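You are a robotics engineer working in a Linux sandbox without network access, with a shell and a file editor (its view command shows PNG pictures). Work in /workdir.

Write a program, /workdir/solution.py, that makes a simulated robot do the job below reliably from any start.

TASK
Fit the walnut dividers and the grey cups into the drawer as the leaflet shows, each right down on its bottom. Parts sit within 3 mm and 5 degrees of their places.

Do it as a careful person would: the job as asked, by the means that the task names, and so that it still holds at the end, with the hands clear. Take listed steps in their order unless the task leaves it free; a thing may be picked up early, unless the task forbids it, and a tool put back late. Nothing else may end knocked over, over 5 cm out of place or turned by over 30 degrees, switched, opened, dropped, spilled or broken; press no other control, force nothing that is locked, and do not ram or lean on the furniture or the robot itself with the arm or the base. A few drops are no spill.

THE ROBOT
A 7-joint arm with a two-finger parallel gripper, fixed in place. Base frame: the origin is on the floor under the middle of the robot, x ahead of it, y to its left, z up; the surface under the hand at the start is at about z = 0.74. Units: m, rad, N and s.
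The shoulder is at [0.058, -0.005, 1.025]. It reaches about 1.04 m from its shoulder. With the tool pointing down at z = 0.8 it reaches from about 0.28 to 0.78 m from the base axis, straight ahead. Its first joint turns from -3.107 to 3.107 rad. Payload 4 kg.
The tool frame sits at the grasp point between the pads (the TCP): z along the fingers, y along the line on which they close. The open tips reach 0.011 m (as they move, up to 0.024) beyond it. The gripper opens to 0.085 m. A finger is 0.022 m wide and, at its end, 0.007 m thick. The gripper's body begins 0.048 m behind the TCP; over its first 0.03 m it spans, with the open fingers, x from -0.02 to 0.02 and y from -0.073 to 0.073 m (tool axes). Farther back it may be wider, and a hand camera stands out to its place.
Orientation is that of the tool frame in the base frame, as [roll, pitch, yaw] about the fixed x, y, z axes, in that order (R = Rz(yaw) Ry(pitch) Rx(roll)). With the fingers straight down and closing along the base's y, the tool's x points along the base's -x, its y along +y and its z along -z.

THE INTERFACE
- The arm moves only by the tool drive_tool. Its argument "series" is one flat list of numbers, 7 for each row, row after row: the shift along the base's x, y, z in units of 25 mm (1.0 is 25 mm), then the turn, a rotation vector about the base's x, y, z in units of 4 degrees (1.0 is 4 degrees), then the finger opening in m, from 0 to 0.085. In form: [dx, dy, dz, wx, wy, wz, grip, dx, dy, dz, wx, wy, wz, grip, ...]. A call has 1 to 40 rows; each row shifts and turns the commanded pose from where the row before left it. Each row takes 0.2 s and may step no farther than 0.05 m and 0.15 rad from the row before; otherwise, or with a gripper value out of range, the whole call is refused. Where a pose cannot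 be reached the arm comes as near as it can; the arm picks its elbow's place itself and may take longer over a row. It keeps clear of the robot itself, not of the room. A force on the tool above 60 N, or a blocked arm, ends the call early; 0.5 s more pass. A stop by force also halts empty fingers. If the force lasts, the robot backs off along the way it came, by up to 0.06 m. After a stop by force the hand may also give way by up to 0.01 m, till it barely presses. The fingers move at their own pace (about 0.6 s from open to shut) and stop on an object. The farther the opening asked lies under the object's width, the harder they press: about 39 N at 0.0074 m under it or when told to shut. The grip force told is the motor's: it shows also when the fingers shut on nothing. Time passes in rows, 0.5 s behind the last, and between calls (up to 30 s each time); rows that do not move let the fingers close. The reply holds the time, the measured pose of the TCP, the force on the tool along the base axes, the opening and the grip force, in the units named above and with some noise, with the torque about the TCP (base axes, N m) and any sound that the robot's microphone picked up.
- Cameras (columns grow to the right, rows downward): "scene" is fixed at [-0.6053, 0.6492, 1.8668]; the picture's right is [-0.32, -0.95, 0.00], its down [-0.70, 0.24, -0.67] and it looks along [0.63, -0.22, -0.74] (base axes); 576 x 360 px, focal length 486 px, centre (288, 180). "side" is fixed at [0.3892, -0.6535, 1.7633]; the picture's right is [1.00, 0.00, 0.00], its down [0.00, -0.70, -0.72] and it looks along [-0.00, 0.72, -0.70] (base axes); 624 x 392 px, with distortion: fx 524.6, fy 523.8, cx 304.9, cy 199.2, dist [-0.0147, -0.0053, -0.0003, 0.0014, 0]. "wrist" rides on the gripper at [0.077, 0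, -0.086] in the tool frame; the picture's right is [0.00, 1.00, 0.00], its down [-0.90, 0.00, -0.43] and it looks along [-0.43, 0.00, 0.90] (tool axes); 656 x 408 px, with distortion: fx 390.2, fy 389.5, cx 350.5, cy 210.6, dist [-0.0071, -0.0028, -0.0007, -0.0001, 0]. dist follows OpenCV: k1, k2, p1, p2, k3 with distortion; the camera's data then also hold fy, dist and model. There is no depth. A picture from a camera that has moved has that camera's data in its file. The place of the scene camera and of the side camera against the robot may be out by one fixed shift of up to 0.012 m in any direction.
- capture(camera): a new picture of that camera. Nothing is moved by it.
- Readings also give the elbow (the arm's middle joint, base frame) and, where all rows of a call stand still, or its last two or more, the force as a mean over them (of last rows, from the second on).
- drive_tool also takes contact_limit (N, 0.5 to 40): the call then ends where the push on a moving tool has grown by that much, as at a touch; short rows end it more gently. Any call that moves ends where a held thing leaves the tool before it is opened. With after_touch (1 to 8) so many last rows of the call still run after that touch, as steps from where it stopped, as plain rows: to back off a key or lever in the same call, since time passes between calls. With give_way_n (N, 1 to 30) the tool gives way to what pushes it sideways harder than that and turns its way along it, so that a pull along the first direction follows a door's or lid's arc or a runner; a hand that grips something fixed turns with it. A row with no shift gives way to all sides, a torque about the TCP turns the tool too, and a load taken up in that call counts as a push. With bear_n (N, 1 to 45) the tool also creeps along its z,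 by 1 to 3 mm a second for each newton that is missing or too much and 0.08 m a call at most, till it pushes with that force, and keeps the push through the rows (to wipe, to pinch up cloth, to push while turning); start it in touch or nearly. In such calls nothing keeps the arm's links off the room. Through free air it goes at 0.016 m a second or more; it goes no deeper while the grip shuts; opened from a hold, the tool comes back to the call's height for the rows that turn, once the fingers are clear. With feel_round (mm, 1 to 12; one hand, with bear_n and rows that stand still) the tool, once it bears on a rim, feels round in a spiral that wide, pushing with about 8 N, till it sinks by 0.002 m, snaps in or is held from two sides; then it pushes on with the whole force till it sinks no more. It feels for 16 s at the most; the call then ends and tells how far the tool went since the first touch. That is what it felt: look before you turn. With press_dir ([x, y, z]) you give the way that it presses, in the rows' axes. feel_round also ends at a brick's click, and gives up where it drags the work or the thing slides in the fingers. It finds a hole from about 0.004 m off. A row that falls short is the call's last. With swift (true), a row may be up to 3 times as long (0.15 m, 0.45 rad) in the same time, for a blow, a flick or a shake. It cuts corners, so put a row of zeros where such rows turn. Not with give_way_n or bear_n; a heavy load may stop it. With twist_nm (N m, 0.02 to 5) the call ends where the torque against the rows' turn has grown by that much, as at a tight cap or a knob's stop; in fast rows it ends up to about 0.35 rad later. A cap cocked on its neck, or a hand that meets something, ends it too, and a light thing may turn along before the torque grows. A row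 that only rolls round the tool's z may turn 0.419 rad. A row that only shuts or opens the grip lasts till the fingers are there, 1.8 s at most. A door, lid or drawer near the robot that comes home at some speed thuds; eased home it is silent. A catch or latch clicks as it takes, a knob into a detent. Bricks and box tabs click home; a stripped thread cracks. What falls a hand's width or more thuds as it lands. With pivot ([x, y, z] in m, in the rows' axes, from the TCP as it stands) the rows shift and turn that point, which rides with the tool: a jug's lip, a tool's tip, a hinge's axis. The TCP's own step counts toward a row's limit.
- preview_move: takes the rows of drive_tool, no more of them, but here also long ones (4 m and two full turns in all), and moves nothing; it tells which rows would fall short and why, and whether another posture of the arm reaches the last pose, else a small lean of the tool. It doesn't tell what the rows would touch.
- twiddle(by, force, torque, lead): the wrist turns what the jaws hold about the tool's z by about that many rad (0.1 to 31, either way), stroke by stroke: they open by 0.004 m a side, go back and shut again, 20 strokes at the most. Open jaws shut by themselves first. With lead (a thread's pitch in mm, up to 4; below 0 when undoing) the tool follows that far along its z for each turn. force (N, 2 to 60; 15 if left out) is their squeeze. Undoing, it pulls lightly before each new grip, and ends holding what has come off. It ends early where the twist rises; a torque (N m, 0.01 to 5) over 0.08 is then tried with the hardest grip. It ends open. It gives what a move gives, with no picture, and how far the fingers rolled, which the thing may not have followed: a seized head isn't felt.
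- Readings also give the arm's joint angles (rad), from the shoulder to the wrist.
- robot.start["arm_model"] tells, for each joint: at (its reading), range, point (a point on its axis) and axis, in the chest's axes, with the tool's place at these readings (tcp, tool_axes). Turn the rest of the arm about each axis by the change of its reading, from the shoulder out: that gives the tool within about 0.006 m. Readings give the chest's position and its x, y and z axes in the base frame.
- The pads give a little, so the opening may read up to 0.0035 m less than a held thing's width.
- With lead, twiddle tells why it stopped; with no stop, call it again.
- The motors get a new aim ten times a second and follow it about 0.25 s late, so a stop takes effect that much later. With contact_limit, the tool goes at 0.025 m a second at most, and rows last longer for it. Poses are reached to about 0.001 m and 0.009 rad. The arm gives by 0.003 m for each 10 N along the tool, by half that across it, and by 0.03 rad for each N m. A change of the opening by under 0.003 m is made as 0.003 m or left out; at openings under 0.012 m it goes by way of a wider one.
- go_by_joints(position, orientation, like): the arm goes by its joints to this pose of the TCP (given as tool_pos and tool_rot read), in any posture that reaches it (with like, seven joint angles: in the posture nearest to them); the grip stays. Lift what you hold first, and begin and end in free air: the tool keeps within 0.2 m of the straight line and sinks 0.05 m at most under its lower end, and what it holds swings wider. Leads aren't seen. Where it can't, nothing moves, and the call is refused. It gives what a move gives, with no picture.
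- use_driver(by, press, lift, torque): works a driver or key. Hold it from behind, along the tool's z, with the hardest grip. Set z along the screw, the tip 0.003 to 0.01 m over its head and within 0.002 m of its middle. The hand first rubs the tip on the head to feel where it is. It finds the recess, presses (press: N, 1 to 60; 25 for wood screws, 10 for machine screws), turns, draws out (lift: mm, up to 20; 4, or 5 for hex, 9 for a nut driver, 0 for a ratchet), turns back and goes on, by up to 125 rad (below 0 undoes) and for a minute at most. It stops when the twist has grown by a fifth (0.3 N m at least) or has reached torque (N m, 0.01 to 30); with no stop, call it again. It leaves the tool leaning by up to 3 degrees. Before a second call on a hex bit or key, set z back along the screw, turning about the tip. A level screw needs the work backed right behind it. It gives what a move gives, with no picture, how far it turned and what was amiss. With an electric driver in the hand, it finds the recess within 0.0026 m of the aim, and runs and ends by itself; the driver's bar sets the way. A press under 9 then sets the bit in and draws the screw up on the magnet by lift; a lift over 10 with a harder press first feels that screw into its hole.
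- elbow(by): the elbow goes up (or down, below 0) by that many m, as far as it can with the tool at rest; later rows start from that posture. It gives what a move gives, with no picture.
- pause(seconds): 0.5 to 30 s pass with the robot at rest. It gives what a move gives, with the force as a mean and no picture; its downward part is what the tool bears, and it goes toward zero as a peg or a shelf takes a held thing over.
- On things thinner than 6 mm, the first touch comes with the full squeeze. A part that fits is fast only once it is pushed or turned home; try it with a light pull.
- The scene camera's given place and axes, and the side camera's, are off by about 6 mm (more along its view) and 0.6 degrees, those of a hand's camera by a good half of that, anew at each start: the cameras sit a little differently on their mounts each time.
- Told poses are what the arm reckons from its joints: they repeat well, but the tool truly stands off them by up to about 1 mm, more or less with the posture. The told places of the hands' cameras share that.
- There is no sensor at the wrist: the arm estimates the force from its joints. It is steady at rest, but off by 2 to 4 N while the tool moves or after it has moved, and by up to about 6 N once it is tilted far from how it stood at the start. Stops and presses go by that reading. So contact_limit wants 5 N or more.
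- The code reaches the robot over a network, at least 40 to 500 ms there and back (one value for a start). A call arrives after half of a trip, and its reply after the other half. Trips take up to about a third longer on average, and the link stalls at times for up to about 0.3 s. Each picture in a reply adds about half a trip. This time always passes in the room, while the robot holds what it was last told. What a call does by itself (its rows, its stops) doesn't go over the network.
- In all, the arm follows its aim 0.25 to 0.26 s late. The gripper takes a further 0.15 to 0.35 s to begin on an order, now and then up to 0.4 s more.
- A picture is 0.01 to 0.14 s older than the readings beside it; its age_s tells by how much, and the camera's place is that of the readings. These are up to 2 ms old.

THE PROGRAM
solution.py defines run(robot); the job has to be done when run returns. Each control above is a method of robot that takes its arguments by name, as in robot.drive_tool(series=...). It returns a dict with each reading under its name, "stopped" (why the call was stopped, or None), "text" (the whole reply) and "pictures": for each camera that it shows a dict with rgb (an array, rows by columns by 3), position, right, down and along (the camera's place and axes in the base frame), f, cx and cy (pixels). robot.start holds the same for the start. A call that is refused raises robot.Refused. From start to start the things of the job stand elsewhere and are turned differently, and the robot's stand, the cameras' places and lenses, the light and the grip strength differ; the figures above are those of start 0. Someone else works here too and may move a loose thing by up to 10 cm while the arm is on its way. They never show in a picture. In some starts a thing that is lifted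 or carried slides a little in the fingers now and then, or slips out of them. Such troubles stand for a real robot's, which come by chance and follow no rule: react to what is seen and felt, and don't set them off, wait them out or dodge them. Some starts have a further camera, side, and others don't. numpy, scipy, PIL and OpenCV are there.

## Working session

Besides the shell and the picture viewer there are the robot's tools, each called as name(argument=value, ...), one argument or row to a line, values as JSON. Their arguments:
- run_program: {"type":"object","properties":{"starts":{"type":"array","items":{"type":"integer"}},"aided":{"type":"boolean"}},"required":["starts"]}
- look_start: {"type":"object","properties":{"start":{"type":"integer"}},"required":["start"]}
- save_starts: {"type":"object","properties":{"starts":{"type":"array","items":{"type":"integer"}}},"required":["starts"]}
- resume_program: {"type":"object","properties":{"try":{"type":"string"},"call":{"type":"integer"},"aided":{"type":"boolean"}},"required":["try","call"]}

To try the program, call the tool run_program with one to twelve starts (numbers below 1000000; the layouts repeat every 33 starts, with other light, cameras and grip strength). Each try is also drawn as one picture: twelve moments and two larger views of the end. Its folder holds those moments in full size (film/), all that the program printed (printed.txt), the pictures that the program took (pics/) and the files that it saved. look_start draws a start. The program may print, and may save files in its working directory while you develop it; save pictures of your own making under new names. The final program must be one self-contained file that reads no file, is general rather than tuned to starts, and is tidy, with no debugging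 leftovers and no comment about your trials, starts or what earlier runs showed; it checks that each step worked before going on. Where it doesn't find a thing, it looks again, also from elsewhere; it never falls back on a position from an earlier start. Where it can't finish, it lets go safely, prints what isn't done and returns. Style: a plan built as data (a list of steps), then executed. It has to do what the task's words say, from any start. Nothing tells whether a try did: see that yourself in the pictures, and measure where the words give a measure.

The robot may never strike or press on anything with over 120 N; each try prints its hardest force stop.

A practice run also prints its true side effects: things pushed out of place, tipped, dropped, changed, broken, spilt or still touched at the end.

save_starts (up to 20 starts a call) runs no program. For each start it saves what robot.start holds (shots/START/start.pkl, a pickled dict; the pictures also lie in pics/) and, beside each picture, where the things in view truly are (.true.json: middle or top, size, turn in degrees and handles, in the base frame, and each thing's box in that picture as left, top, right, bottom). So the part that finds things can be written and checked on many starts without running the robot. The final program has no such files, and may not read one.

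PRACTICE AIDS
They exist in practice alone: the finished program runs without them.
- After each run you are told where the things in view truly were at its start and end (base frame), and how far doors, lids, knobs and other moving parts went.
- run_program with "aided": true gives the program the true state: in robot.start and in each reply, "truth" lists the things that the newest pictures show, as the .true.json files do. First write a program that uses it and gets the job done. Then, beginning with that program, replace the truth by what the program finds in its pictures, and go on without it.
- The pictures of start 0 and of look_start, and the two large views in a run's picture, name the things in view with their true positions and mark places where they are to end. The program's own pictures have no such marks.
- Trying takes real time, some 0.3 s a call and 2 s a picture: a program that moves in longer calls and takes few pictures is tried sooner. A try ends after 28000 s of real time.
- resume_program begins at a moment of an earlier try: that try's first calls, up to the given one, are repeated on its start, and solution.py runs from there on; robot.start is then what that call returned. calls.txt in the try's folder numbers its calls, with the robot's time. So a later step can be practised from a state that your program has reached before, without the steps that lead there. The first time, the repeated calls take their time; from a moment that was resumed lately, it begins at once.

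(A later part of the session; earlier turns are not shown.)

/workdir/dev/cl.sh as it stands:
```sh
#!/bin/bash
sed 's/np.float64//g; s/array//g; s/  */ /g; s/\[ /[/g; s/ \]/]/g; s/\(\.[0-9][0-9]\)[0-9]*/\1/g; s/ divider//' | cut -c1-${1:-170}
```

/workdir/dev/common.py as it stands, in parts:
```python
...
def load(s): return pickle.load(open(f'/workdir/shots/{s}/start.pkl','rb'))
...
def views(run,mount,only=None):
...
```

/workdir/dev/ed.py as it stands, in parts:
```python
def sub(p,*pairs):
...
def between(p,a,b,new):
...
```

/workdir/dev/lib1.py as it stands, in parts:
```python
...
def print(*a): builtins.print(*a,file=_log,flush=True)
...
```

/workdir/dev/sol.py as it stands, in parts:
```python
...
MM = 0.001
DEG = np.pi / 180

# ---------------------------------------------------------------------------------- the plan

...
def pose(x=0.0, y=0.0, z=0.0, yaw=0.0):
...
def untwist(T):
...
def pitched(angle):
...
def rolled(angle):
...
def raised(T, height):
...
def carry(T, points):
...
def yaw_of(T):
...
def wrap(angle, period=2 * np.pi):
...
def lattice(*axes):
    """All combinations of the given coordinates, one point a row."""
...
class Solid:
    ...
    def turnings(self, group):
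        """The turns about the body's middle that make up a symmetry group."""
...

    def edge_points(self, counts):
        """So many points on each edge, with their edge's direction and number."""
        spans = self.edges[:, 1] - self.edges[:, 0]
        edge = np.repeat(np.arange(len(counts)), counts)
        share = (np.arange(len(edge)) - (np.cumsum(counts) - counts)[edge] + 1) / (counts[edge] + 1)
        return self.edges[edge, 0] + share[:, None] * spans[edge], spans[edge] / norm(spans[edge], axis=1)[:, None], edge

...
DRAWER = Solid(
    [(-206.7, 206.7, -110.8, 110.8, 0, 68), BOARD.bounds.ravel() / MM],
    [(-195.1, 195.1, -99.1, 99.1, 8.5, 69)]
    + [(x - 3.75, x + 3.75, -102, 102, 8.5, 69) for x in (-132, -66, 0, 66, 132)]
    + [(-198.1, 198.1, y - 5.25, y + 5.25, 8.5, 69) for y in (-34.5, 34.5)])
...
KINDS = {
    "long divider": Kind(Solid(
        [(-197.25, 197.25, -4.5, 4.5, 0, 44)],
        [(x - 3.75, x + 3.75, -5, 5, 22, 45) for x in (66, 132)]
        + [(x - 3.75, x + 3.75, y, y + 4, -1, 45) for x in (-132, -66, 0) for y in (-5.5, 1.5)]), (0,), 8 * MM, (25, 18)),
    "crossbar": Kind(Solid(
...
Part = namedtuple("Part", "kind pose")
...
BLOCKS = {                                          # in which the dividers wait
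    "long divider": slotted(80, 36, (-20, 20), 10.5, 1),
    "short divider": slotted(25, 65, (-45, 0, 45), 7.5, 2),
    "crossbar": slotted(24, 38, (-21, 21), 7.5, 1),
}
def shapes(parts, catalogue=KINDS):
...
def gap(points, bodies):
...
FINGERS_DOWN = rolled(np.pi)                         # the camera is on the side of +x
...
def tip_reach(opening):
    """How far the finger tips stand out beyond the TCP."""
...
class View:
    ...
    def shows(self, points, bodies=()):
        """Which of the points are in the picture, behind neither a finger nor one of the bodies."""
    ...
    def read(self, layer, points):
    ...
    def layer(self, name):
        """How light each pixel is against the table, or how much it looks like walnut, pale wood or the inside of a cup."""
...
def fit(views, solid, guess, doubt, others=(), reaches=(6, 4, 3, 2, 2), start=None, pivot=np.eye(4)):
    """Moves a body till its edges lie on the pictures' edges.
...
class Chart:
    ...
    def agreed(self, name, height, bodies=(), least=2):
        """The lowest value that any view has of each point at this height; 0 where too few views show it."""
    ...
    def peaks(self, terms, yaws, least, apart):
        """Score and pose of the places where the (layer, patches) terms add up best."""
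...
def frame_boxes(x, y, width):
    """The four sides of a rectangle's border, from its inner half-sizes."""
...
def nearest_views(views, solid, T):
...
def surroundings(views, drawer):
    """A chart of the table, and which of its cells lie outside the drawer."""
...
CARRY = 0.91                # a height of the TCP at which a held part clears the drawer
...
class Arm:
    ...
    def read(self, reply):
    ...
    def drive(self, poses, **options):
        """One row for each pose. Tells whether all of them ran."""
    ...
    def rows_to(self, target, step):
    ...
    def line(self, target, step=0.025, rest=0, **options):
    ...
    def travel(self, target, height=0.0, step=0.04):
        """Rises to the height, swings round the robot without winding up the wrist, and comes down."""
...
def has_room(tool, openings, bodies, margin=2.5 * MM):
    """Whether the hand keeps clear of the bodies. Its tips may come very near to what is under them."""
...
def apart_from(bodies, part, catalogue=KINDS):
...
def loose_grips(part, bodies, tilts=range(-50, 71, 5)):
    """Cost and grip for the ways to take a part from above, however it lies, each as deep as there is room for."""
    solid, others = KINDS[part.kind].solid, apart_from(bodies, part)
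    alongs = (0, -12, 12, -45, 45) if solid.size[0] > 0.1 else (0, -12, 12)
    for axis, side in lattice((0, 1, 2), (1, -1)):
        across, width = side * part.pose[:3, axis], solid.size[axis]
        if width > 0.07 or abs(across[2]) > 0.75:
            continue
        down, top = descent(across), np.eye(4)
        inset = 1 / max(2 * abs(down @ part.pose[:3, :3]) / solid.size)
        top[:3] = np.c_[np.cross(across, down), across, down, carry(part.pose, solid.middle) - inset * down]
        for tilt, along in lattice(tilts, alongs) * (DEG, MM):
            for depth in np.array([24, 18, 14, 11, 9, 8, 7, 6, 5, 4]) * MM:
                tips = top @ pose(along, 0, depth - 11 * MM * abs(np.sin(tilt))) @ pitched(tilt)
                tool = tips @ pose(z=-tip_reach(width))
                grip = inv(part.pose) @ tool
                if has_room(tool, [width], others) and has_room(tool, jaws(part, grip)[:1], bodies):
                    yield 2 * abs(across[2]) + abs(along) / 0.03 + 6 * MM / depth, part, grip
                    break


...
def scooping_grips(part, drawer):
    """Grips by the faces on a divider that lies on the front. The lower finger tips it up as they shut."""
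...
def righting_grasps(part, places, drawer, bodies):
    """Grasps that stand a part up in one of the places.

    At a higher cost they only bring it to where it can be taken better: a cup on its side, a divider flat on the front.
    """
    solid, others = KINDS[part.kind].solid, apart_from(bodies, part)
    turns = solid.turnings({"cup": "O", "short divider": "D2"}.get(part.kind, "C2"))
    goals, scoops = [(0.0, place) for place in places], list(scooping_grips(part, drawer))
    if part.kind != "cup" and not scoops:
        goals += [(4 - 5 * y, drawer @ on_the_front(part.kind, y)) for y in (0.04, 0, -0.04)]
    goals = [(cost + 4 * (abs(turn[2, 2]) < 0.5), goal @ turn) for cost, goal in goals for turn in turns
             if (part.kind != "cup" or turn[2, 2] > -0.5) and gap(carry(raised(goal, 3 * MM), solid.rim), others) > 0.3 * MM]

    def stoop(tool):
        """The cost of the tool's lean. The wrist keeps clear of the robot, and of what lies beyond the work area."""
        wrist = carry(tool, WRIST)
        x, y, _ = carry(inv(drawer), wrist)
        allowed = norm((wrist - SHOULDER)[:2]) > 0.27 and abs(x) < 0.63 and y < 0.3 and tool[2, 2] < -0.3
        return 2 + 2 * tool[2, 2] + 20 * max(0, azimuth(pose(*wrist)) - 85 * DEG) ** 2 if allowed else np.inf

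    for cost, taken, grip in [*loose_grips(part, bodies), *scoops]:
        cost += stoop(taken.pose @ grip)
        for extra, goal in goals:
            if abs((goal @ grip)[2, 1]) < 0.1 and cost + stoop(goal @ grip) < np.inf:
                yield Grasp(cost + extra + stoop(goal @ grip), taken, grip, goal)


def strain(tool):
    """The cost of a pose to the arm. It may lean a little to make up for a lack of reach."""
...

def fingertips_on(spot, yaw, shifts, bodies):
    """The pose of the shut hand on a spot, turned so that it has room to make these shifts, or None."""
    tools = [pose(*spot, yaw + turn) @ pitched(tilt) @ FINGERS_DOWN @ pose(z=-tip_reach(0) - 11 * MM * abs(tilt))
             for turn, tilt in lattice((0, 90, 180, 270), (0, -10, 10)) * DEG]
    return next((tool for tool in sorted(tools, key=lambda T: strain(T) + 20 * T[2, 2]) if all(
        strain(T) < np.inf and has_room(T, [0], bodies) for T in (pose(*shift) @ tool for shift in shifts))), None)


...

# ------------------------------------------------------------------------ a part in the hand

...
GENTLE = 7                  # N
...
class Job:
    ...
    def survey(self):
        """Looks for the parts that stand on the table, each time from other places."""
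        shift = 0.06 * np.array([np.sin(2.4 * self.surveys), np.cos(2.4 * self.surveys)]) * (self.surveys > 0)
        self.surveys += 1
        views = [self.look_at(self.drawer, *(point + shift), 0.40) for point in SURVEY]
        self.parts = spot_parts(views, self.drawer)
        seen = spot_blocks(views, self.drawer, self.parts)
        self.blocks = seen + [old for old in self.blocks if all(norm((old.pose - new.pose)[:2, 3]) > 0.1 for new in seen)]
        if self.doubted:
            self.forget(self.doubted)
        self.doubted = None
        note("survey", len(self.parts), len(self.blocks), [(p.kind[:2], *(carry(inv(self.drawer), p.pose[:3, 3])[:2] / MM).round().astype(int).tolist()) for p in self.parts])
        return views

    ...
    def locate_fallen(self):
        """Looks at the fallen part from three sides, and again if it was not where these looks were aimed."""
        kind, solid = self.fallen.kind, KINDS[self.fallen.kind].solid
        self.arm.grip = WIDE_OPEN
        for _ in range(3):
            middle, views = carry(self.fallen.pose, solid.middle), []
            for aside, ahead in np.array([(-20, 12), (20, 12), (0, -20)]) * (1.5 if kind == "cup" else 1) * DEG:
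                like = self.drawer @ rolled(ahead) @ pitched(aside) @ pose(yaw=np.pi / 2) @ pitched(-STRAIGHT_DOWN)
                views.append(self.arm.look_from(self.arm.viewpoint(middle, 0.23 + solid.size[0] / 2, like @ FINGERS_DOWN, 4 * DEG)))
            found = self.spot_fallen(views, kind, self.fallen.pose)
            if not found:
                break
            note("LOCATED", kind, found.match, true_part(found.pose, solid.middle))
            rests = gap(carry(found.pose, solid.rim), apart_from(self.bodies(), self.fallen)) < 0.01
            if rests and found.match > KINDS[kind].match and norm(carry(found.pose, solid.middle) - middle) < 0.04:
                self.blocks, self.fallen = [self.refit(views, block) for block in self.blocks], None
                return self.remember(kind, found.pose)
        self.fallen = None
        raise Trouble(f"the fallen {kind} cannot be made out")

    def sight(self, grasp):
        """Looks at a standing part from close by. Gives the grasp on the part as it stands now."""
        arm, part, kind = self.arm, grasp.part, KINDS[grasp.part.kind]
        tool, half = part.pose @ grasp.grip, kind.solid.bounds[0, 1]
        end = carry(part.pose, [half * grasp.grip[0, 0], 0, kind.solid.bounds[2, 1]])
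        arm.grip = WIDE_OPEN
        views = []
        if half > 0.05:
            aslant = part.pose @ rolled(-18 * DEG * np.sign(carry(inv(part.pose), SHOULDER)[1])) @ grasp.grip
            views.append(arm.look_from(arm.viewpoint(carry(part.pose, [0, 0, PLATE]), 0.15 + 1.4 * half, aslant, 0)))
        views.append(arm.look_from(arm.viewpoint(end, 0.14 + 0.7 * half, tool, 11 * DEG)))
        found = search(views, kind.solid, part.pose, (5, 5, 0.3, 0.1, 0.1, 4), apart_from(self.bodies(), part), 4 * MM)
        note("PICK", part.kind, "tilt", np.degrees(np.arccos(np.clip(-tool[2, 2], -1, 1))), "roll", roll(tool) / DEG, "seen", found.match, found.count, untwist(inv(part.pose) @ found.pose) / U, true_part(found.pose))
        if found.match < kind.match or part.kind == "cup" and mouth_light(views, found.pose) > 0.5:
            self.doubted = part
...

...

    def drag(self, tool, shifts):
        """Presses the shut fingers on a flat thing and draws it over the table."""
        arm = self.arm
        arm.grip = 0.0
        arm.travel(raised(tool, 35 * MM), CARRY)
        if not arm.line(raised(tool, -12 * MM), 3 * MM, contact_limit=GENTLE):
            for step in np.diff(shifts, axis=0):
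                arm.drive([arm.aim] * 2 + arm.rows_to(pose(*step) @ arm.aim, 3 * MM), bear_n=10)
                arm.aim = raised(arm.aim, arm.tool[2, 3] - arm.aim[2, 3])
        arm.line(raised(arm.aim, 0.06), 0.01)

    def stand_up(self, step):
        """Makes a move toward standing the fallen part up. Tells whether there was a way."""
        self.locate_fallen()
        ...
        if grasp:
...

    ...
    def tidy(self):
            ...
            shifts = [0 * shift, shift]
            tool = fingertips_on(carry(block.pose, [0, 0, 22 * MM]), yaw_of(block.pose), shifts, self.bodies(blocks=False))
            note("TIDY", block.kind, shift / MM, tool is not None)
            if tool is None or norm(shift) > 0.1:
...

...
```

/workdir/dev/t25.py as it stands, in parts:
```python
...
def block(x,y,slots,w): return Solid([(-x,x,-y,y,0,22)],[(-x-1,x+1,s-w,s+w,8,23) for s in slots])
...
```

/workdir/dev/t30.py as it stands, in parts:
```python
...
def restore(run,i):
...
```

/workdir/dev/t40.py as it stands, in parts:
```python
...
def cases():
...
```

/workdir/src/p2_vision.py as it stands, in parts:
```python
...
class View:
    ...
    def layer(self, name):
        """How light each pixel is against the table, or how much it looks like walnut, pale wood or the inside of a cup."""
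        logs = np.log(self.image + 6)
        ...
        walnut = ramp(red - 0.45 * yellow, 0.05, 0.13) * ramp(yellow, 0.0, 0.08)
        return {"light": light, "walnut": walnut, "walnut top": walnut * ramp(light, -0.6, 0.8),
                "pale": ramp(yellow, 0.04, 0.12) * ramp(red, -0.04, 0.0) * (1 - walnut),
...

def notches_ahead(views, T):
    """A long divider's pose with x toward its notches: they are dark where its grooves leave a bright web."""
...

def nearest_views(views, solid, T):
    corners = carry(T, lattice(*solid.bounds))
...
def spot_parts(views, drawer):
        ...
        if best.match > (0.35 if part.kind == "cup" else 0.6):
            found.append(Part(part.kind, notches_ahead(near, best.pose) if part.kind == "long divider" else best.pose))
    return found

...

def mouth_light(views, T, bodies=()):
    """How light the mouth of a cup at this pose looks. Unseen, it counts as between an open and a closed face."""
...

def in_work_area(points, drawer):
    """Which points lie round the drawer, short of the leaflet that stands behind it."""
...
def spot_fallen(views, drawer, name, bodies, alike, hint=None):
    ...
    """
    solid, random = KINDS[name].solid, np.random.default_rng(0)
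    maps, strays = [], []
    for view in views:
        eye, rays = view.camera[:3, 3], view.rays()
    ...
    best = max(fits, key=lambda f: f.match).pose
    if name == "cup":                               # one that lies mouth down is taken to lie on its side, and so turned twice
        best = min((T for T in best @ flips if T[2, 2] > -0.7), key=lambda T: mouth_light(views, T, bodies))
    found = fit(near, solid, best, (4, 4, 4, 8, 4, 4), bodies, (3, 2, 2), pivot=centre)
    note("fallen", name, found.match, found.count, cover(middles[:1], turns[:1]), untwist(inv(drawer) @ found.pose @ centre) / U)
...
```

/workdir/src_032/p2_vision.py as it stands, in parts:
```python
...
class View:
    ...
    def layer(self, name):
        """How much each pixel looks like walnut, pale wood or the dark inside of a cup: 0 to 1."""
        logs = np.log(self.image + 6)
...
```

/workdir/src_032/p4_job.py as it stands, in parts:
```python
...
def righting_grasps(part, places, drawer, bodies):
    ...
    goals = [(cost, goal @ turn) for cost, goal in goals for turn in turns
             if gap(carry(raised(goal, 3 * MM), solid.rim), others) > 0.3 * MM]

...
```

```bash
cd /workdir/dev; cat > t41.py <<'E'
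from t40 import *
for r,p,kind,vs,T,tr,bodies in cases():
    if kind!='long divider' or norm(carry(T,KINDS[kind].solid.middle)-tr['centre'])>.004: continue
    S=KINDS[kind].solid
    Ls=[v.layer('walnut top') for v in vs]
    def sc(G,xs):
        P=carry(G,lattice(xs,(0,),(30,34,38,42))*MM); return np.concatenate([v.read(L,P)[v.shows(P,bodies)] for v,L in zip(vs,Ls)]+[[1]]).mean()
    print(r,p,'tilt',tr['tilt'],'dyaw %4.0f'%(wrap(tr['yaw']*DEG-yaw_of(T))/DEG),np.array([sc(G,(64.5,66,67.5,130.5,132,133.5)) for G in T@S.turnings('D2')]))
print(S.turnings('D2')[:,[0,1,2],[0,1,2]])
E
python3 t41.py
```

```text
32_start34 46 tilt 0 dyaw   -0 [0.67 0.88 0.64 0.67]
32_start35 30 tilt 90 dyaw    0 [0.34 0.71 0.87 0.86]
32_start35 43 tilt 90 dyaw   -0 [0.36 0.94 0.93 0.95]
32_start35 47 tilt 90 dyaw   -0 [0.37 0.88 0.99 0.91]
32_start38 42 tilt 0 dyaw   -0 [0.76 0.94 0.78 0.8 ]
32_start38 92 tilt 0 dyaw   -0 [0.73 0.95 0.76 0.78]
32_start38 117 tilt 0 dyaw   -0 [0.79 0.93 0.79 0.8 ]
32_start38 142 tilt 0 dyaw    0 [0.77 0.95 0.79 0.79]
32_start39 42 tilt 0 dyaw   -0 [0.78 0.8  0.77 0.79]
32_start41 72 tilt 33 dyaw    0 [0.46 0.74 0.8  0.73]
32_start41 85 tilt 90 dyaw    0 [0.37 0.77 0.88 0.83]
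32_start41 98 tilt 90 dyaw   -0 [0.41 0.87 0.95 0.88]
32_start41 111 tilt 90 dyaw   -0 [0.38 0.89 0.96 0.89]
32_start41 124 tilt 90 dyaw   -0 [0.35 0.89 0.95 0.9 ]
32_start41 141 tilt 90 dyaw    0 [0.37 0.9  0.98 0.91]
32_start42 30 tilt 90 dyaw    0 [0.38 0.66 0.88 0.89]
32_start42 141 tilt 90 dyaw   -0 [0.44 0.91 0.94 0.9 ]
32_start42 154 tilt 90 dyaw    0 [0.38 0.91 0.95 0.9 ]
32_start42 167 tilt 90 dyaw -180 [0.91 0.37 0.91 0.95]
32_start42 174 tilt 90 dyaw    0 [0.43 0.93 0.99 0.94]
33_start36 32 tilt 52 dyaw   -0 [0.45 0.74 0.78 0.7 ]
33_start36 62 tilt 90 dyaw    0 [0.31 0.88 0.96 0.86]
33_start36 66 tilt 90 dyaw    0 [0.4  0.9  1.   0.92]
33_start38 44 tilt 0 dyaw    0 [0.75 0.94 0.79 0.8 ]
33_start39 32 tilt 56 dyaw   -0 [0.49 0.77 0.87 0.82]
33_start39 54 tilt 102 dyaw   -0 [0.48 0.72 0.96 0.86]
33_start39 69 tilt 90 dyaw  180 [0.91 0.95 0.89 1.  ]
33_start39 73 tilt 90 dyaw  180 [0.96 0.96 0.93 0.28]
33_start41 35 tilt 30 dyaw    0 [0.56 0.7  0.67 0.69]
33_start41 72 tilt 44 dyaw    0 [0.82 0.75 0.52 0.74]
33_start41 87 tilt 90 dyaw    0 [0.3  0.78 0.92 0.88]
33_start42 32 tilt 64 dyaw -180 [0.72 0.53 0.83 0.83]
33_start42 54 tilt 90 dyaw    1 [0.41 0.9  0.95 0.89]
33_start42 69 tilt 90 dyaw -180 [0.93 0.97 1.   0.32]
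[[ 1.  1.  1.]
 [-1. -1.  1.]
 [ 1. -1. -1.]
 [-1.  1. -1.]]
```

```bash
cd /workdir/dev; cat > t42.py <<'E'
from t30 import *
import sol
def survey_views(run,i):
    d=glob.glob('/workdir/runs/%s*'%run)[0]; marks=pickle.load(open(d+'/marks.pkl','rb')); call=marks[i][0]
    L=[l for l in open(d+'/log.txt') if ' survey ' in l and int(l.split()[0][1:])<=call][-1]; p=int(L.split()[1][1:])
    return views(d,marks[i][2]['mount'],set(range(p-8,p+1)))[p-9:p]
if __name__=='__main__':
  for a in sys.argv[1:]:
    run,i=a.split(':'); job=restore(run,int(i)); vs=survey_views(run,int(i)); D=job.drawer
    tr={}
    for v in vs:
        for t in v.truth or []:
            if 'long slotted' in t['name']: tr=t
    print(a,'true',carry(inv(D),tr['centre'])/MM,'held',[(carry(inv(D),b.pose[:3,3])/MM).round() for b in job.blocks if b.kind=='long divider'])
    chart,outside=surroundings(vs,D); tops=chart.agreed('pale',22*MM,shapes(job.parts),1)*outside
    solid=BLOCKS['long divider'].solid; x,y=80,36
    for s,T in chart.peaks([(tops,[(1,[(-x,x,-y,y)]),(-1,frame_boxes(x+2,y+2,8))])],np.arange(0,180,4)*DEG,0.2,0.06)[:4]:
        f=fit(nearest_views(vs,solid,T),solid,T,(5,5,.3,.1,.1,4),[(DRAWER,D)]+shapes(job.parts),(7,5,4,3,2,2))
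        print('   %.2f'%s,carry(inv(D),T[:3,3])/MM,'%.2f'%f.match,carry(inv(D),f.pose[:3,3])/MM)
E
python3 t42.py 033_start42:2 033_start42:3 033_start41:2 033_start41:4 033_start41:5 032_start38:4 032_start42:3; grep -e DRAG -e refit ../runs/033_start42/log.txt | head -16 | ./cl.sh 100
```

```text
033_start42:2 true [-16.46 203.61  11.39] held [array([-15., 203.,   0.])]
   0.69 [-18. 188.   0.] 0.47 [-17.66 192.97  -0.1 ]
   0.49 [390.  64.   0.] 0.26 [394.2   64.97  -0.05]
   0.46 [352. -62.   0.] 0.29 [345.15 -64.32  -0.23]
   0.35 [ 42. 192.   0.] 0.55 [ 41.6  192.8   -0.66]
033_start42:3 true [-12.51 239.81  11.  ] held [array([-11., 239.,  -0.])]
   0.95 [-10. 238.   0.] 0.92 [-11.16 238.93  -0.04]
   0.48 [348. -64.   0.] 0.29 [344.38 -62.82  -0.09]
   0.45 [ 50. 236.   0.] 0.47 [ 48.71 235.26  -0.17]
   0.44 [386.  66.   0.] 0.26 [385.24  63.61  -0.47]
033_start41:2 true [ 19.18 191.09  11.13] held [array([ 19., 191.,  -0.])]
   0.75 [ 20. 190.   0.] 0.86 [ 18.91 190.77  -0.35]
   0.50 [306. 150.   0.] 0.34 [302.03 151.37  -0.05]
   0.41 [322.   4.   0.] 0.32 [315.21   4.8   -0.32]
   0.36 [-38. 174.   0.] 0.33 [-39.02 173.3   -0.1 ]
033_start41:4 true [-16.42 294.14  11.  ] held [array([-17., 294.,  -0.]), array([ 19., 192.,  -1.])]
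   0.70 [-16. 294.   0.] 0.82 [-16.68 293.57  -0.42]
   0.49 [308. 148.   0.] 0.32 [302.54 151.54  -0.02]
   0.43 [320.   6.   0.] 0.39 [311.36   5.48  -0.1 ]
   0.37 [-74. 320.   0.] 0.29 [-75.38 323.04   0.25]
033_start41:5 true [-16.78 294.5   11.  ] held [array([-17., 294.,  -0.]), array([ 19., 192.,  -1.])]
   0.51 [308. 150.   0.] 0.33 [302.66 151.86  -0.21]
   0.48 [320.   6.   0.] 0.38 [312.45   5.87  -0.01]
   0.33 [-16. 262.   0.] 0.25 [-15.35 265.64  -0.01]
   0.27 [360. 120.   0.] 0.23 [354.57 126.86   0.02]
032_start38:4 true [ 84.91 192.12  11.  ] held []
   0.58 [ 86. 202.   0.] 0.58 [ 86.07 203.06  -0.17]
   0.47 [374. 106.   0.] 0.34 [368.74 107.11  -0.05]
   0.44 [334. -90.   0.] 0.35 [332.5  -89.45  -0.13]
   0.30 [ 278. -112.    0.] 0.35 [ 282.13 -109.75    0.02]
032_start42:3 true [-15.59 204.66  11.  ] held [array([-16., 204.,  -0.])]
   0.93 [-16. 204.   0.] 0.93 [-15.56 204.16  -0.09]
   0.47 [348. -62.   0.] 0.29 [344.88 -63.79  -0.13]
   0.45 [ 44. 194.   0.] 0.46 [ 43.44 193.93   0.04]
   0.44 [-76. 214.   0.] 0.37 [-77.65 214.87  -0.13]
#86 p32 refit 0.91 711 [-0.55 0.17 -0.11]
#86 p32 refit 0.85 86 [-2.45 0.51 0.78]
#86 p32 refit 0.91 52 [-1.11 -0.6 0.29]
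#86 p32 refit 0.99 177 [0.77 -0.34 -0.49]
#86 p32 DRAG None
#119 p39 refit 0.89 981 [-0.17 -0.61 -0.01]
#119 p39 refit 0.99 94 [-1.28 0.27 0.63]
#119 p39 refit 0.86 44 [-1.62 -1.06 0.]
#119 p39 refit 0.95 185 [-0.51 -0.12 0.41]
#119 p39 DRAG (([-18.18, 136.75, 42.08]), ([20.29, 48.96]))
#157 p54 refit 0.89 862 [0.33 0.46 -0.05]
#157 p54 refit 0.97 70 [-0.74 1.08 0.38]
#157 p54 refit 0.86 96 [-0.45 -0.01 -0.05]
#157 p54 refit 0.95 136 [1.03 -0.31 -0.29]
#157 p54 DRAG (([-0.71, 180.73, 33.65]), ([57.97, 119.7]))
#198 p69 refit 0.92 1046 [-0.54 -0.25 -0.02]
```

```bash
cd /workdir/dev; cat > t43.py <<'E'
from t30 import *
job=restore(sys.argv[1],int(sys.argv[2])); D=job.drawer; part=job.fallen; solid=KINDS[part.kind].solid
print(untwist(inv(D)@part.pose@pose(*solid.middle))/U,[(b.kind[:2],(untwist(inv(D)@b.pose)/U)[[0,1,5]]) for b in job.blocks],[(p.kind[:2],(untwist(inv(D)@p.pose)/U)[[0,1,5]]) for p in job.parts if p.kind in('crossbar','long divider')])
firm=apart_from(job.bodies(False),part); rim=carry(raised(part.pose,3*MM),solid.rim); middle=carry(part.pose,solid.middle)
for turn in np.arange(0,360,22.5)*DEG:
    way=pose(yaw=yaw_of(part.pose)+turn)[:3,0]
    print((way@D[:3,:3])[:2],next((round(s/MM) for s in np.arange(0,130,8)*MM if gap(rim+s*way,firm)<.3*MM),None),end='; ')
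print(); print(['%.1f'%(gap(rim,[b])/MM) for b in firm])
E
python3 t43.py 033_start42 3; python3 t33.py 033_start42:3 | ./cl.sh; python3 t43.py 033_start41 4;  python3 t43.py 033_start41 2
```

```text
[ -0.52 180.01   4.72   3.6  126.48 124.49] [('lo', array([-11.16, 238.93, 176.67])), ('sh', array([358.76, -57.8 , 111.84])), ('sh', array([389.85,  64.8 ,  99.15])), ('cr', array([-299.92,  147.78,   74.11]))] [('cr', array([-319.85,  154.27,   73.83])), ('cr', array([-279.3 ,  142.2 ,   73.81]))]
[-1.    0.06] 64; [-0.94 -0.33] 72; [-0.75 -0.66] 56; [-0.44 -0.9 ] 40; [-0.06 -1.  ] 40; [ 0.33 -0.94] 40; [ 0.66 -0.75] 32; [ 0.9  -0.44] 56; [ 1.   -0.06] None; [0.94 0.33] None; [0.75 0.66] None; [0.44 0.9 ] None; [0.06 1.  ] None; [-0.33  0.94] None; [-0.66  0.75] 80; [-0.9   0.44] 64; 
['25.9', '2.4', '309.3', '204.7', '215.5', '99.3', '219.7', '193.6', '229.8', '56.9', '153.7', '248.3', '237.2']
033_start42:3 long [-0.52 180.01 4.72] 4
 RIGHT 2 None
 drag (([-0.52, 180.01, 33.22]), (-1.0), ([44.92, -2.67]))
 21.1 s
[  11.66  135.21   17.51 -134.16   -2.29    0.72] [('lo', array([-16.68, 293.57, 174.73])), ('sh', array([316.2 , 145.79,  66.66])), ('sh', array([323.57,   4.5 ,  85.82])), ('cr', array([-297.78,  131.29,  117.3 ])), ('lo', array([ 19.36, 191.84, 175.87]))] [('cr', array([-316.88,  121.48,  117.22])), ('cr', array([-278.94,  140.63,  117.25]))]
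[1.   0.03] 0; [0.91 0.41] 0; [0.68 0.73] 0; [0.35 0.94] 0; [-0.03  1.  ] 0; [-0.41  0.91] 0; [-0.73  0.68] 0; [-0.94  0.35] 0; [-1.   -0.03] 0; [-0.91 -0.41] 0; [-0.68 -0.73] 0; [-0.35 -0.94] 0; [ 0.03 -1.  ] 0; [ 0.41 -0.91] 0; [ 0.73 -0.68] 0; [ 0.94 -0.35] 0; 
['0.0', '1.4', '248.7', '244.6', '313.0', '91.7', '135.7', '50.5', '181.7', '108.0', '142.9', '109.2', '66.8']
[ 12.08 131.85  20.49  31.56   0.68   1.82] [('lo', array([ 18.95, 190.95, 176.05])), ('sh', array([316.32, 145.43,  66.69])), ('cr', array([-297.92,  129.87,  117.25])), ('sh', array([323.48,   4.31,  86.  ]))] [('cr', array([-317.18,  120.07,  117.42])), ('cr', array([-279.75,  139.45,  117.34]))]
[1.   0.03] 0; [0.91 0.41] 0; [0.68 0.73] 0; [0.35 0.94] 0; [-0.03  1.  ] 0; [-0.41  0.91] 0; [-0.73  0.68] 0; [-0.94  0.35] 0; [-1.   -0.03] 0; [-0.91 -0.41] 0; [-0.68 -0.73] 0; [-0.35 -0.94] 0; [ 0.03 -1.  ] 0; [ 0.41 -0.91] 0; [ 0.73 -0.68] 0; [ 0.94 -0.35] 0; 
['0.0', '1.9', '247.5', '314.2', '249.5', '90.7', '134.6', '49.6', '182.1', '108.9', '110.3', '142.6', '68.4']
```

```bash
cd /workdir/dev; cat > /tmp/e.py <<'E'
import sys; sys.path.insert(0,'/workdir/dev')
from ed import *
sub('p1',
('''DEG = np.pi / 180
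''','''DEG = np.pi / 180
RANDOM = np.random.default_rng(0)
'''),
('''    def edge_points(self, counts):''','''    def surface(self, T, way):
        """Where a line that runs this way through the middle of the body at this pose enters its bounds."""
        return carry(T, self.middle) - way / max(2 * abs(way @ T[:3, :3]) / self.size)

    def edge_points(self, counts):'''))
sub('p2',
('''        """How light each pixel is against the table, or how much it looks like walnut, pale wood or the inside of a cup."""''',
 '''        """How much each pixel looks like walnut, pale wood or the dark inside of a cup: 0 to 1."""'''),
('''return {"light": light, "walnut"''','''return {"walnut"'''),
('''    solid, random = KINDS[name].solid, np.random.default_rng(0)
    maps, strays = [], []
''','''    solid, maps, strays = KINDS[name].solid, [], []
'''))
s=open('/workdir/src/p2_vision.py').read().replace('random.','RANDOM.').replace('RANDOM.RANDOM','RANDOM.random'); open('/workdir/src/p2_vision.py','w').write(s)
between('p2','def notches_ahead(','def nearest_views(','''def notch_tone(views, T, bodies=()):
    """How solid a long divider at this pose looks where its notches should be. Its grooves leave a bright web."""
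    points = carry(T, lattice((65, 67, 131, 133), *([(-1, 0, 1), [44]] if T[2, 2] > 0.9 else [[0], (30, 34, 38, 42)])) * MM)
    return np.concatenate([[1]] + [v.read(v.layer("walnut top"), points)[v.shows(points, bodies)] for v in views]).mean()


def hollowness(views, T, bodies=()):
    """How clearly a cup at this pose shows slanting inner edges where its mouth should be: about 1 if that is out of sight."""
    points, values = carry(T, lattice(np.arange(-23.5, 24), np.arange(-23.5, 24), [58]) * MM), []
    for view in views:
        ray = view.camera[:3, 3] - points.mean(0)
        facing = ray @ T[:3, 2] / norm(ray)
        if facing > 0.15 and view.shows(points, bodies).mean() > 0.9:
            shades = np.log(view.read(view.image, points).mean(1) + 6).reshape(8, 6, 8, 6).mean((1, 3))
            values.append((shades - shades.mean(0) - shades.mean(1)[:, None]).std() * facing / 0.018)
    return max(values, default=1)


''')
between('p2','def mouth_light(','def in_work_area(','')
sub('p2',
('''            found.append(Part(part.kind, notches_ahead(near, best.pose) if part.kind == "long divider" else best.pose))
''','''            ways = best.pose @ solid.turnings("C2" if part.kind == "long divider" else "C1")
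            found.append(Part(part.kind, min(ways, key=lambda T: notch_tone(near, T))))
'''),
('''    if name == "cup":                               # one that lies mouth down is taken to lie on its side, and so turned twice
        best = min((T for T in best @ flips if T[2, 2] > -0.7), key=lambda T: mouth_light(views, T, bodies))
''','''    ways = [T for T in best @ flips if T[2, 2] > -0.9]
    if name == "long divider":
        best = min(ways, key=lambda T: notch_tone(near, T, bodies))
    if name == "cup":                               # where the mouth is in doubt, not the same face is tried each time
        best = max(ways, key=lambda T: hollowness(near, T, bodies) * RANDOM.uniform(0.7, 1))
'''))
sub('p4',
('''        inset = 1 / max(2 * abs(down @ part.pose[:3, :3]) / solid.size)
        top[:3] = np.c_[np.cross(across, down), across, down, carry(part.pose, solid.middle) - inset * down]
''','''        top[:3] = np.c_[np.cross(across, down), across, down, solid.surface(part.pose, down)]
'''),
('''    At a higher cost they only bring it to where it can be taken better: a cup on its side, a divider flat on the front.
''','''    At a higher cost they only bring it to where it can be taken better: a divider flat on the front,
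    a cup on its side with its mouth neither toward the robot nor away from it.
'''),
('''    goals, scoops = [(0.0, place) for place in places], list(scooping_grips(part, drawer))
''','''    turns = [turn for turn in turns if part.kind != "cup" or turn[2, 2] + abs(turn[1, 2]) > 0.5]
    goals, scoops = [(0.0, place) for place in places], list(scooping_grips(part, drawer))
'''),
('''             if (part.kind != "cup" or turn[2, 2] > -0.5) and gap(carry(raised(goal, 3 * MM), solid.rim), others) > 0.3 * MM]''',
 '''             if gap(carry(raised(goal, 3 * MM), solid.rim), others) > 0.3 * MM]'''),
('''part.kind == "cup" and mouth_light(views, found.pose) > 0.5''','''part.kind == "cup" and hollowness(views, found.pose) < 1.2'''),
('''        self.blocks = seen + [old for old in self.blocks if all(norm((old.pose - new.pose)[:2, 3]) > 0.1 for new in seen)]
''','''        self.blocks = seen + [old for old in self.blocks if sum(new.kind == old.kind for new in seen) < BLOCKS[old.kind].count
                              and all(norm((old.pose - new.pose)[:2, 3]) > 0.06 for new in seen)]
'''),
('''found.match > KINDS[kind].match and norm(carry''','''found.match > KINDS[kind].match + 0.06 and norm(carry'''),
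('''            tool = fingertips_on(carry(block.pose, [0, 0, 22 * MM]), yaw_of(block.pose), shifts, self.bodies(blocks=False))
''','''            bodies = self.bodies(blocks=False)
            tool = free_to_shift(fingertips_on(BLOCKS[block.kind].solid, block.pose, bodies), shifts, bodies)
'''))
between('p4','def fingertips_on(','# ------------------------------------------------------------------------ a part in','''def fingertips_on(solid, T, bodies):
    """The poses in which the shut hand has room to press on the middle of a body, the steepest first."""
    tools = [pose(yaw=yaw_of(T) + turn) @ pitched(tilt) @ FINGERS_DOWN
             for turn, tilt in lattice((0, 90, 180, 270), np.arange(-40, 41, 10)) * DEG]
    tools = [pose(*solid.surface(T, tool[:3, 2])) @ tool @ pose(z=-tip_reach(0) - 11 * MM * abs(tool[2, 0])) for tool in tools]
    return sorted((tool for tool in tools if has_room(tool, [0], bodies)), key=lambda tool: strain(tool) + 20 * tool[2, 2])


def free_to_shift(tools, shifts, bodies):
    """The first of the poses from which the shut hand can make these shifts, or None."""
    return next((tool for tool in tools if all(
        strain(T) < np.inf and has_room(T, [0], bodies) for T in (pose(*shift) @ tool for shift in shifts))), None)


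def choose_drag(part, bodies, blocks):
    """The tool's pose and its shifts that draw a divider to where the fingers have room round it, or None.

    An empty block in the way is shoved ahead by the divider, which then comes back a little.
    """
    solid, firm = KINDS[part.kind].solid, apart_from(bodies, part)
    tools, middle = fingertips_on(solid, part.pose, firm + blocks), carry(part.pose, solid.middle)
    core = carry(part.pose, np.clip(solid.rim, *(solid.bounds + (3 * MM, -3 * MM)).T))
    level = carry(part.pose, solid.rim)[:, 2].min() + solid.size[1] / 2
    flat = pose(*middle[:2], level, yaw_of(part.pose)) @ rolled(np.pi / 2) @ pose(*-solid.middle)
    outline, face = carry(raised(flat, 2 * MM), solid.rim), part.pose[:3, 1] * np.sign(part.pose[2, 1])

    def free_run(points, way, others):
        return next((s for s in np.arange(4, 160, 4) * MM if gap(points + s * way, others) == 0), 0.16)

    options = []
    for turn in np.arange(0, 360, 22.5) * DEG:
        way = pose(yaw=yaw_of(flat) + turn)[:3, 0]
        if tools and way @ face < 0.75:             # the fingers cannot pull a steep face toward themselves
            runs = [free_run(outline, way, [block]) if way @ (block[1][:3, 3] - middle) > 0 else 1 for block in blocks]
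            for distance, beyond in lattice(np.arange(8 * MM, free_run(core, way, firm) - 4 * MM, 8 * MM), (0, 17 * MM)):
                shoves = np.maximum(0, distance + beyond + 3 * MM - np.array(runs))
                options.append((distance + beyond + 4 * sum(shoves), way, distance, beyond, shoves))
    for _, way, distance, beyond, shoves in sorted(options, key=lambda option: option[0])[:300]:
        after = firm + [(block, pose(*s * way) @ T) for (block, T), s in zip(blocks, shoves)]
        moved = part._replace(pose=pose(*(distance - 3 * MM) * way) @ flat)
        if any(strain(moved.pose @ grip) < np.inf for _, _, grip in loose_grips(moved, after, [0])):
            shifts = [0 * way, (distance + beyond + 5 * MM) * way] + [(distance - 4 * MM) * way] * int(beyond > 0)
            tool = free_to_shift(tools, shifts, firm)
            if tool is not None:
                return tool, shifts
    return None


''')
between('p4','    def drag(self','    def stand_up(','''    def drag(self, tool, shifts):
        """Presses the shut fingers on a thing and draws it over the table."""
        arm = self.arm
        arm.grip = 0.0
        arm.travel(tool @ pose(z=-35 * MM), CARRY)
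        if not arm.line(tool @ pose(z=12 * MM), 3 * MM, contact_limit=GENTLE):
            for step in np.diff(shifts, axis=0):
                arm.drive([arm.aim] * 2 + arm.rows_to(pose(*step) @ arm.aim, 3 * MM), bear_n=10)
                arm.aim = arm.aim @ pose(z=(inv(arm.aim) @ arm.tool)[2, 3])
        arm.line(arm.aim @ pose(z=-0.06), 0.01)

''')
E
python3 /tmp/e.py; python3 build.py; python3 t33.py 033_start42:1 033_start42:2 033_start42:3 033_start41:2 033_start41:3 033_start36:7 033_start36:8 033_start38:6 033_start38:7 033_start39:2 032_start42:3 029_start33:-1 029_start37:-1 032_start35:6 2>&1 | ./cl.sh | tr '\n' ' ' | sed 's/ s 0/ s\n0/g'
```

```text
033_start42:1 long [-18.5 132.09 17.92] 4  RIGHT 2 None  drag None  25.5 s
033_start42:2 long [-18.49 131.27 11.8] 4  RIGHT 2 None  drag (([-18.46, 136.52, 41.8]), (-0.98), ([0.07, 53.]))  23.2 s
033_start42:3 long [-0.52 180.01 4.72] 4  RIGHT 2 None  drag (([-0.52, 180.01, 33.22]), (-1.0), ([44.92, -2.67]))  20.0 s
033_start41:2 long [12.08 131.85 20.49] 4  RIGHT 2 None  drag (([12.08, 131.81, 53.11]), (-1.0), ([-68.65, 64.21, -49.66, 46.45]))  26.7 s
033_start41:3 long [11.7 129.17 21.97] 5  RIGHT 4 None  drag (([11.7 , 129.17, 51.04]), (-1.0), ([-1.51, 69.98, -0.95, 43.99]))  13.2 s
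033_start36:7 crossbar [-215.17 24.82 21.9] 4  RIGHT 8 None  drag (([-231.94, 24.77, 50.95]), (-0.86), ([-59.62, -145.24]))  47.0 s
033_start36:8 crossbar [-213.87 24.17 20.05] 4  RIGHT 8 None  drag None  43.4 s
033_start38:6 crossbar [-225.64 81.63 10.84] 4  RIGHT 8 None  drag None  9.3 s
033_start38:7 crossbar [-228.34 81.39 11.88] 4  RIGHT 8 None  drag (([-233.46, 81.42, 40.95]), (-0.98), ([0.11, 21.]))  9.5 s
033_start39:2 long [101.32 139.78 30.37] 4  RIGHT 2 None  drag (([101.33, 139.76, 59.77]), (-1.0), ([-2.59, 61.95, -1.5 , 35.97]))  25.3 s
032_start42:3 long [-17.29 131.9 4.51] 3  RIGHT 2 None  drag (([-17.29, 137.19, 34.52]), (-0.98), ([20.23, 48.99]))  22.7 s
029_start33:-1 long [2.18 157.74 14.08] 4  RIGHT 2 None  drag None  39.7 s
029_start37:-1 long [-0.73 142.54 6.4] 4  RIGHT 2 None  drag None  40.1 s
032_start35:6 crossbar [-230.31 25.83 3.52] 4  RIGHT 8 None  drag None  8.2 s 
```

```bash
cd /workdir/dev; cat > t43.py <<'E'
from t30 import *
for a in sys.argv[1:]:
    run,i=a.split(':'); job=restore(run,int(i)); D=job.drawer; part=job.fallen; solid=KINDS[part.kind].solid
    firm=apart_from(job.bodies(False),part); blocks=shapes(job.blocks,BLOCKS)
    print(a,[(p.kind[:2],(untwist(inv(D)@p.pose)/U)[[0,1,5]].round().tolist()) for p in job.parts+job.blocks if p.kind in('crossbar','long divider')])
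    core=carry(part.pose,np.clip(solid.rim,*(solid.bounds+(3*MM,-3*MM)).T))
    print('  tools',len(fingertips_on(solid,part.pose,firm+blocks)),'lowest',(core[:,2].min()-D[2,3])/MM,'face',(part.pose[:3,1]@D[:3,:3]))
    print('  ',[((pose(yaw=yaw_of(part.pose)+t)[:3,0]@D[:3,:3])[:2].round(1).tolist(),next((round(s/MM) for s in np.arange(4,160,4)*MM if gap(core+s*pose(yaw=yaw_of(part.pose)+t)[:3,0],firm)==0),160)) for t in np.arange(0,360,45)*DEG])
E
python3 t43.py 032_start35:6 033_start36:8 033_start38:6 029_start33:-1 029_start37:-1
```

```text
032_start35:6 [('lo', [-47.0, 221.0, 170.0]), ('cr', [-297.0, 6.0, 107.0])]
  tools 7 lowest -0.1693725115030631 face [ 0.04  0.03 -1.  ]
   [([-0.0, 1.0], 4), ([-0.7, 0.7], 4), ([-1.0, -0.0], 4), ([-0.7, -0.7], 4), ([0.0, -1.0], 4), ([0.7, -0.7], 4), ([1.0, 0.0], 4), ([0.7, 0.7], 4)]
033_start36:8 [('lo', [-30.0, 224.0, 11.0]), ('cr', [-274.0, 0.0, 84.0])]
  tools 1 lowest 2.372309925742444 face [ 0.9   0.01 -0.44]
   [([0.0, -1.0], 4), ([0.7, -0.7], 4), ([1.0, 0.0], 4), ([0.7, 0.7], 4), ([-0.0, 1.0], 4), ([-0.7, 0.7], 116), ([-1.0, -0.0], 116), ([-0.7, -0.7], 160)]
033_start38:6 [('lo', [85.0, 193.0, 176.0]), ('cr', [-287.0, 57.0, 82.0])]
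  tools 6 lowest -0.11168812863915356 face [-0.38 -0.04 -0.92]
   [([-0.0, 1.0], 4), ([-0.7, 0.7], 4), ([-1.0, -0.0], 4), ([-0.7, -0.7], 4), ([0.0, -1.0], 4), ([0.7, -0.7], 4), ([1.0, 0.0], 4), ([0.7, 0.7], 4)]
029_start33:-1 [('lo', [11.0, 233.0, 7.0]), ('cr', [-291.0, -59.0, 101.0]), ('cr', [-332.0, -67.0, 100.0]), ('lo', [13.0, 213.0, 7.0]), ('cr', [-311.0, -63.0, 101.0])]
  tools 27 lowest 2.0003570463720255 face [-0.07  0.53 -0.84]
   [([1.0, 0.1], 160), ([0.6, 0.8], 76), ([-0.1, 1.0], 56), ([-0.8, 0.6], 76), ([-1.0, -0.1], 96), ([-0.6, -0.8], 8), ([0.1, -1.0], 8), ([0.8, -0.6], 12)]
029_start37:-1 [('lo', [-15.0, 226.0, -4.0]), ('cr', [-294.0, 59.0, 84.0]), ('cr', [-253.0, 53.0, 84.0]), ('lo', [-16.0, 206.0, 176.0]), ('cr', [-273.0, 57.0, 84.0])]
  tools 8 lowest 2.8015025464278587 face [-0.   0.1 -1. ]
   [([-1.0, -0.0], 48), ([-0.7, -0.7], 16), ([0.0, -1.0], 12), ([0.7, -0.7], 16), ([1.0, 0.0], 160), ([0.7, 0.7], 64), ([-0.0, 1.0], 48), ([-0.7, 0.7], 68)]
```

```bash
cd /workdir; ls; ls dev; wc -l src/*.py; ls runs 2>/dev/null | tail -5
```

```text
dev
pics
runs
shots
solution.py
src
src_024
src_026
src_028
src_031
src_032
start0
v
build.py
cal.pkl
calls.py
cl.sh
common.py
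ds.py
e1.py
e2.py
e3.py
e4.py
e5.py
ed.py
geo1.pkl
geo1.py
geo2.py
leafchk.py
lg.sh
lib0.py
lib1.py
plan.py
probe1.py
probe2.py
pv.py
rec.py
resume.py
rs.sh
show.py
sm.sh
sol.py
t1.py
t10.py
t11.py
t12.py
t13.py
t14.py
t15.py
t16.py
t17.py
t18.py
t19.py
t2.py
t20.py
t21.py
t22.py
t23.py
t24.py
t25.py
t26.py
t27.py
t28.py
t29.py
t3.py
t30.py
t31.py
t32.py
t33.py
t34.py
t35.py
t36.py
t37.py
t38.py
t39.py
t4.py
t40.py
t41.py
t42.py
t43.py
t5.py
t6.py
t7.py
t8.py
t9.py
vis0.py
x1.py
xd1.py
xdrop.py
xl2.py
  271 src/p1_model.py
  408 src/p2_vision.py
  184 src/p3_arm.py
  802 src/p4_job.py
 1665 total
033_start36
033_start38
033_start39
033_start41
033_start42
```

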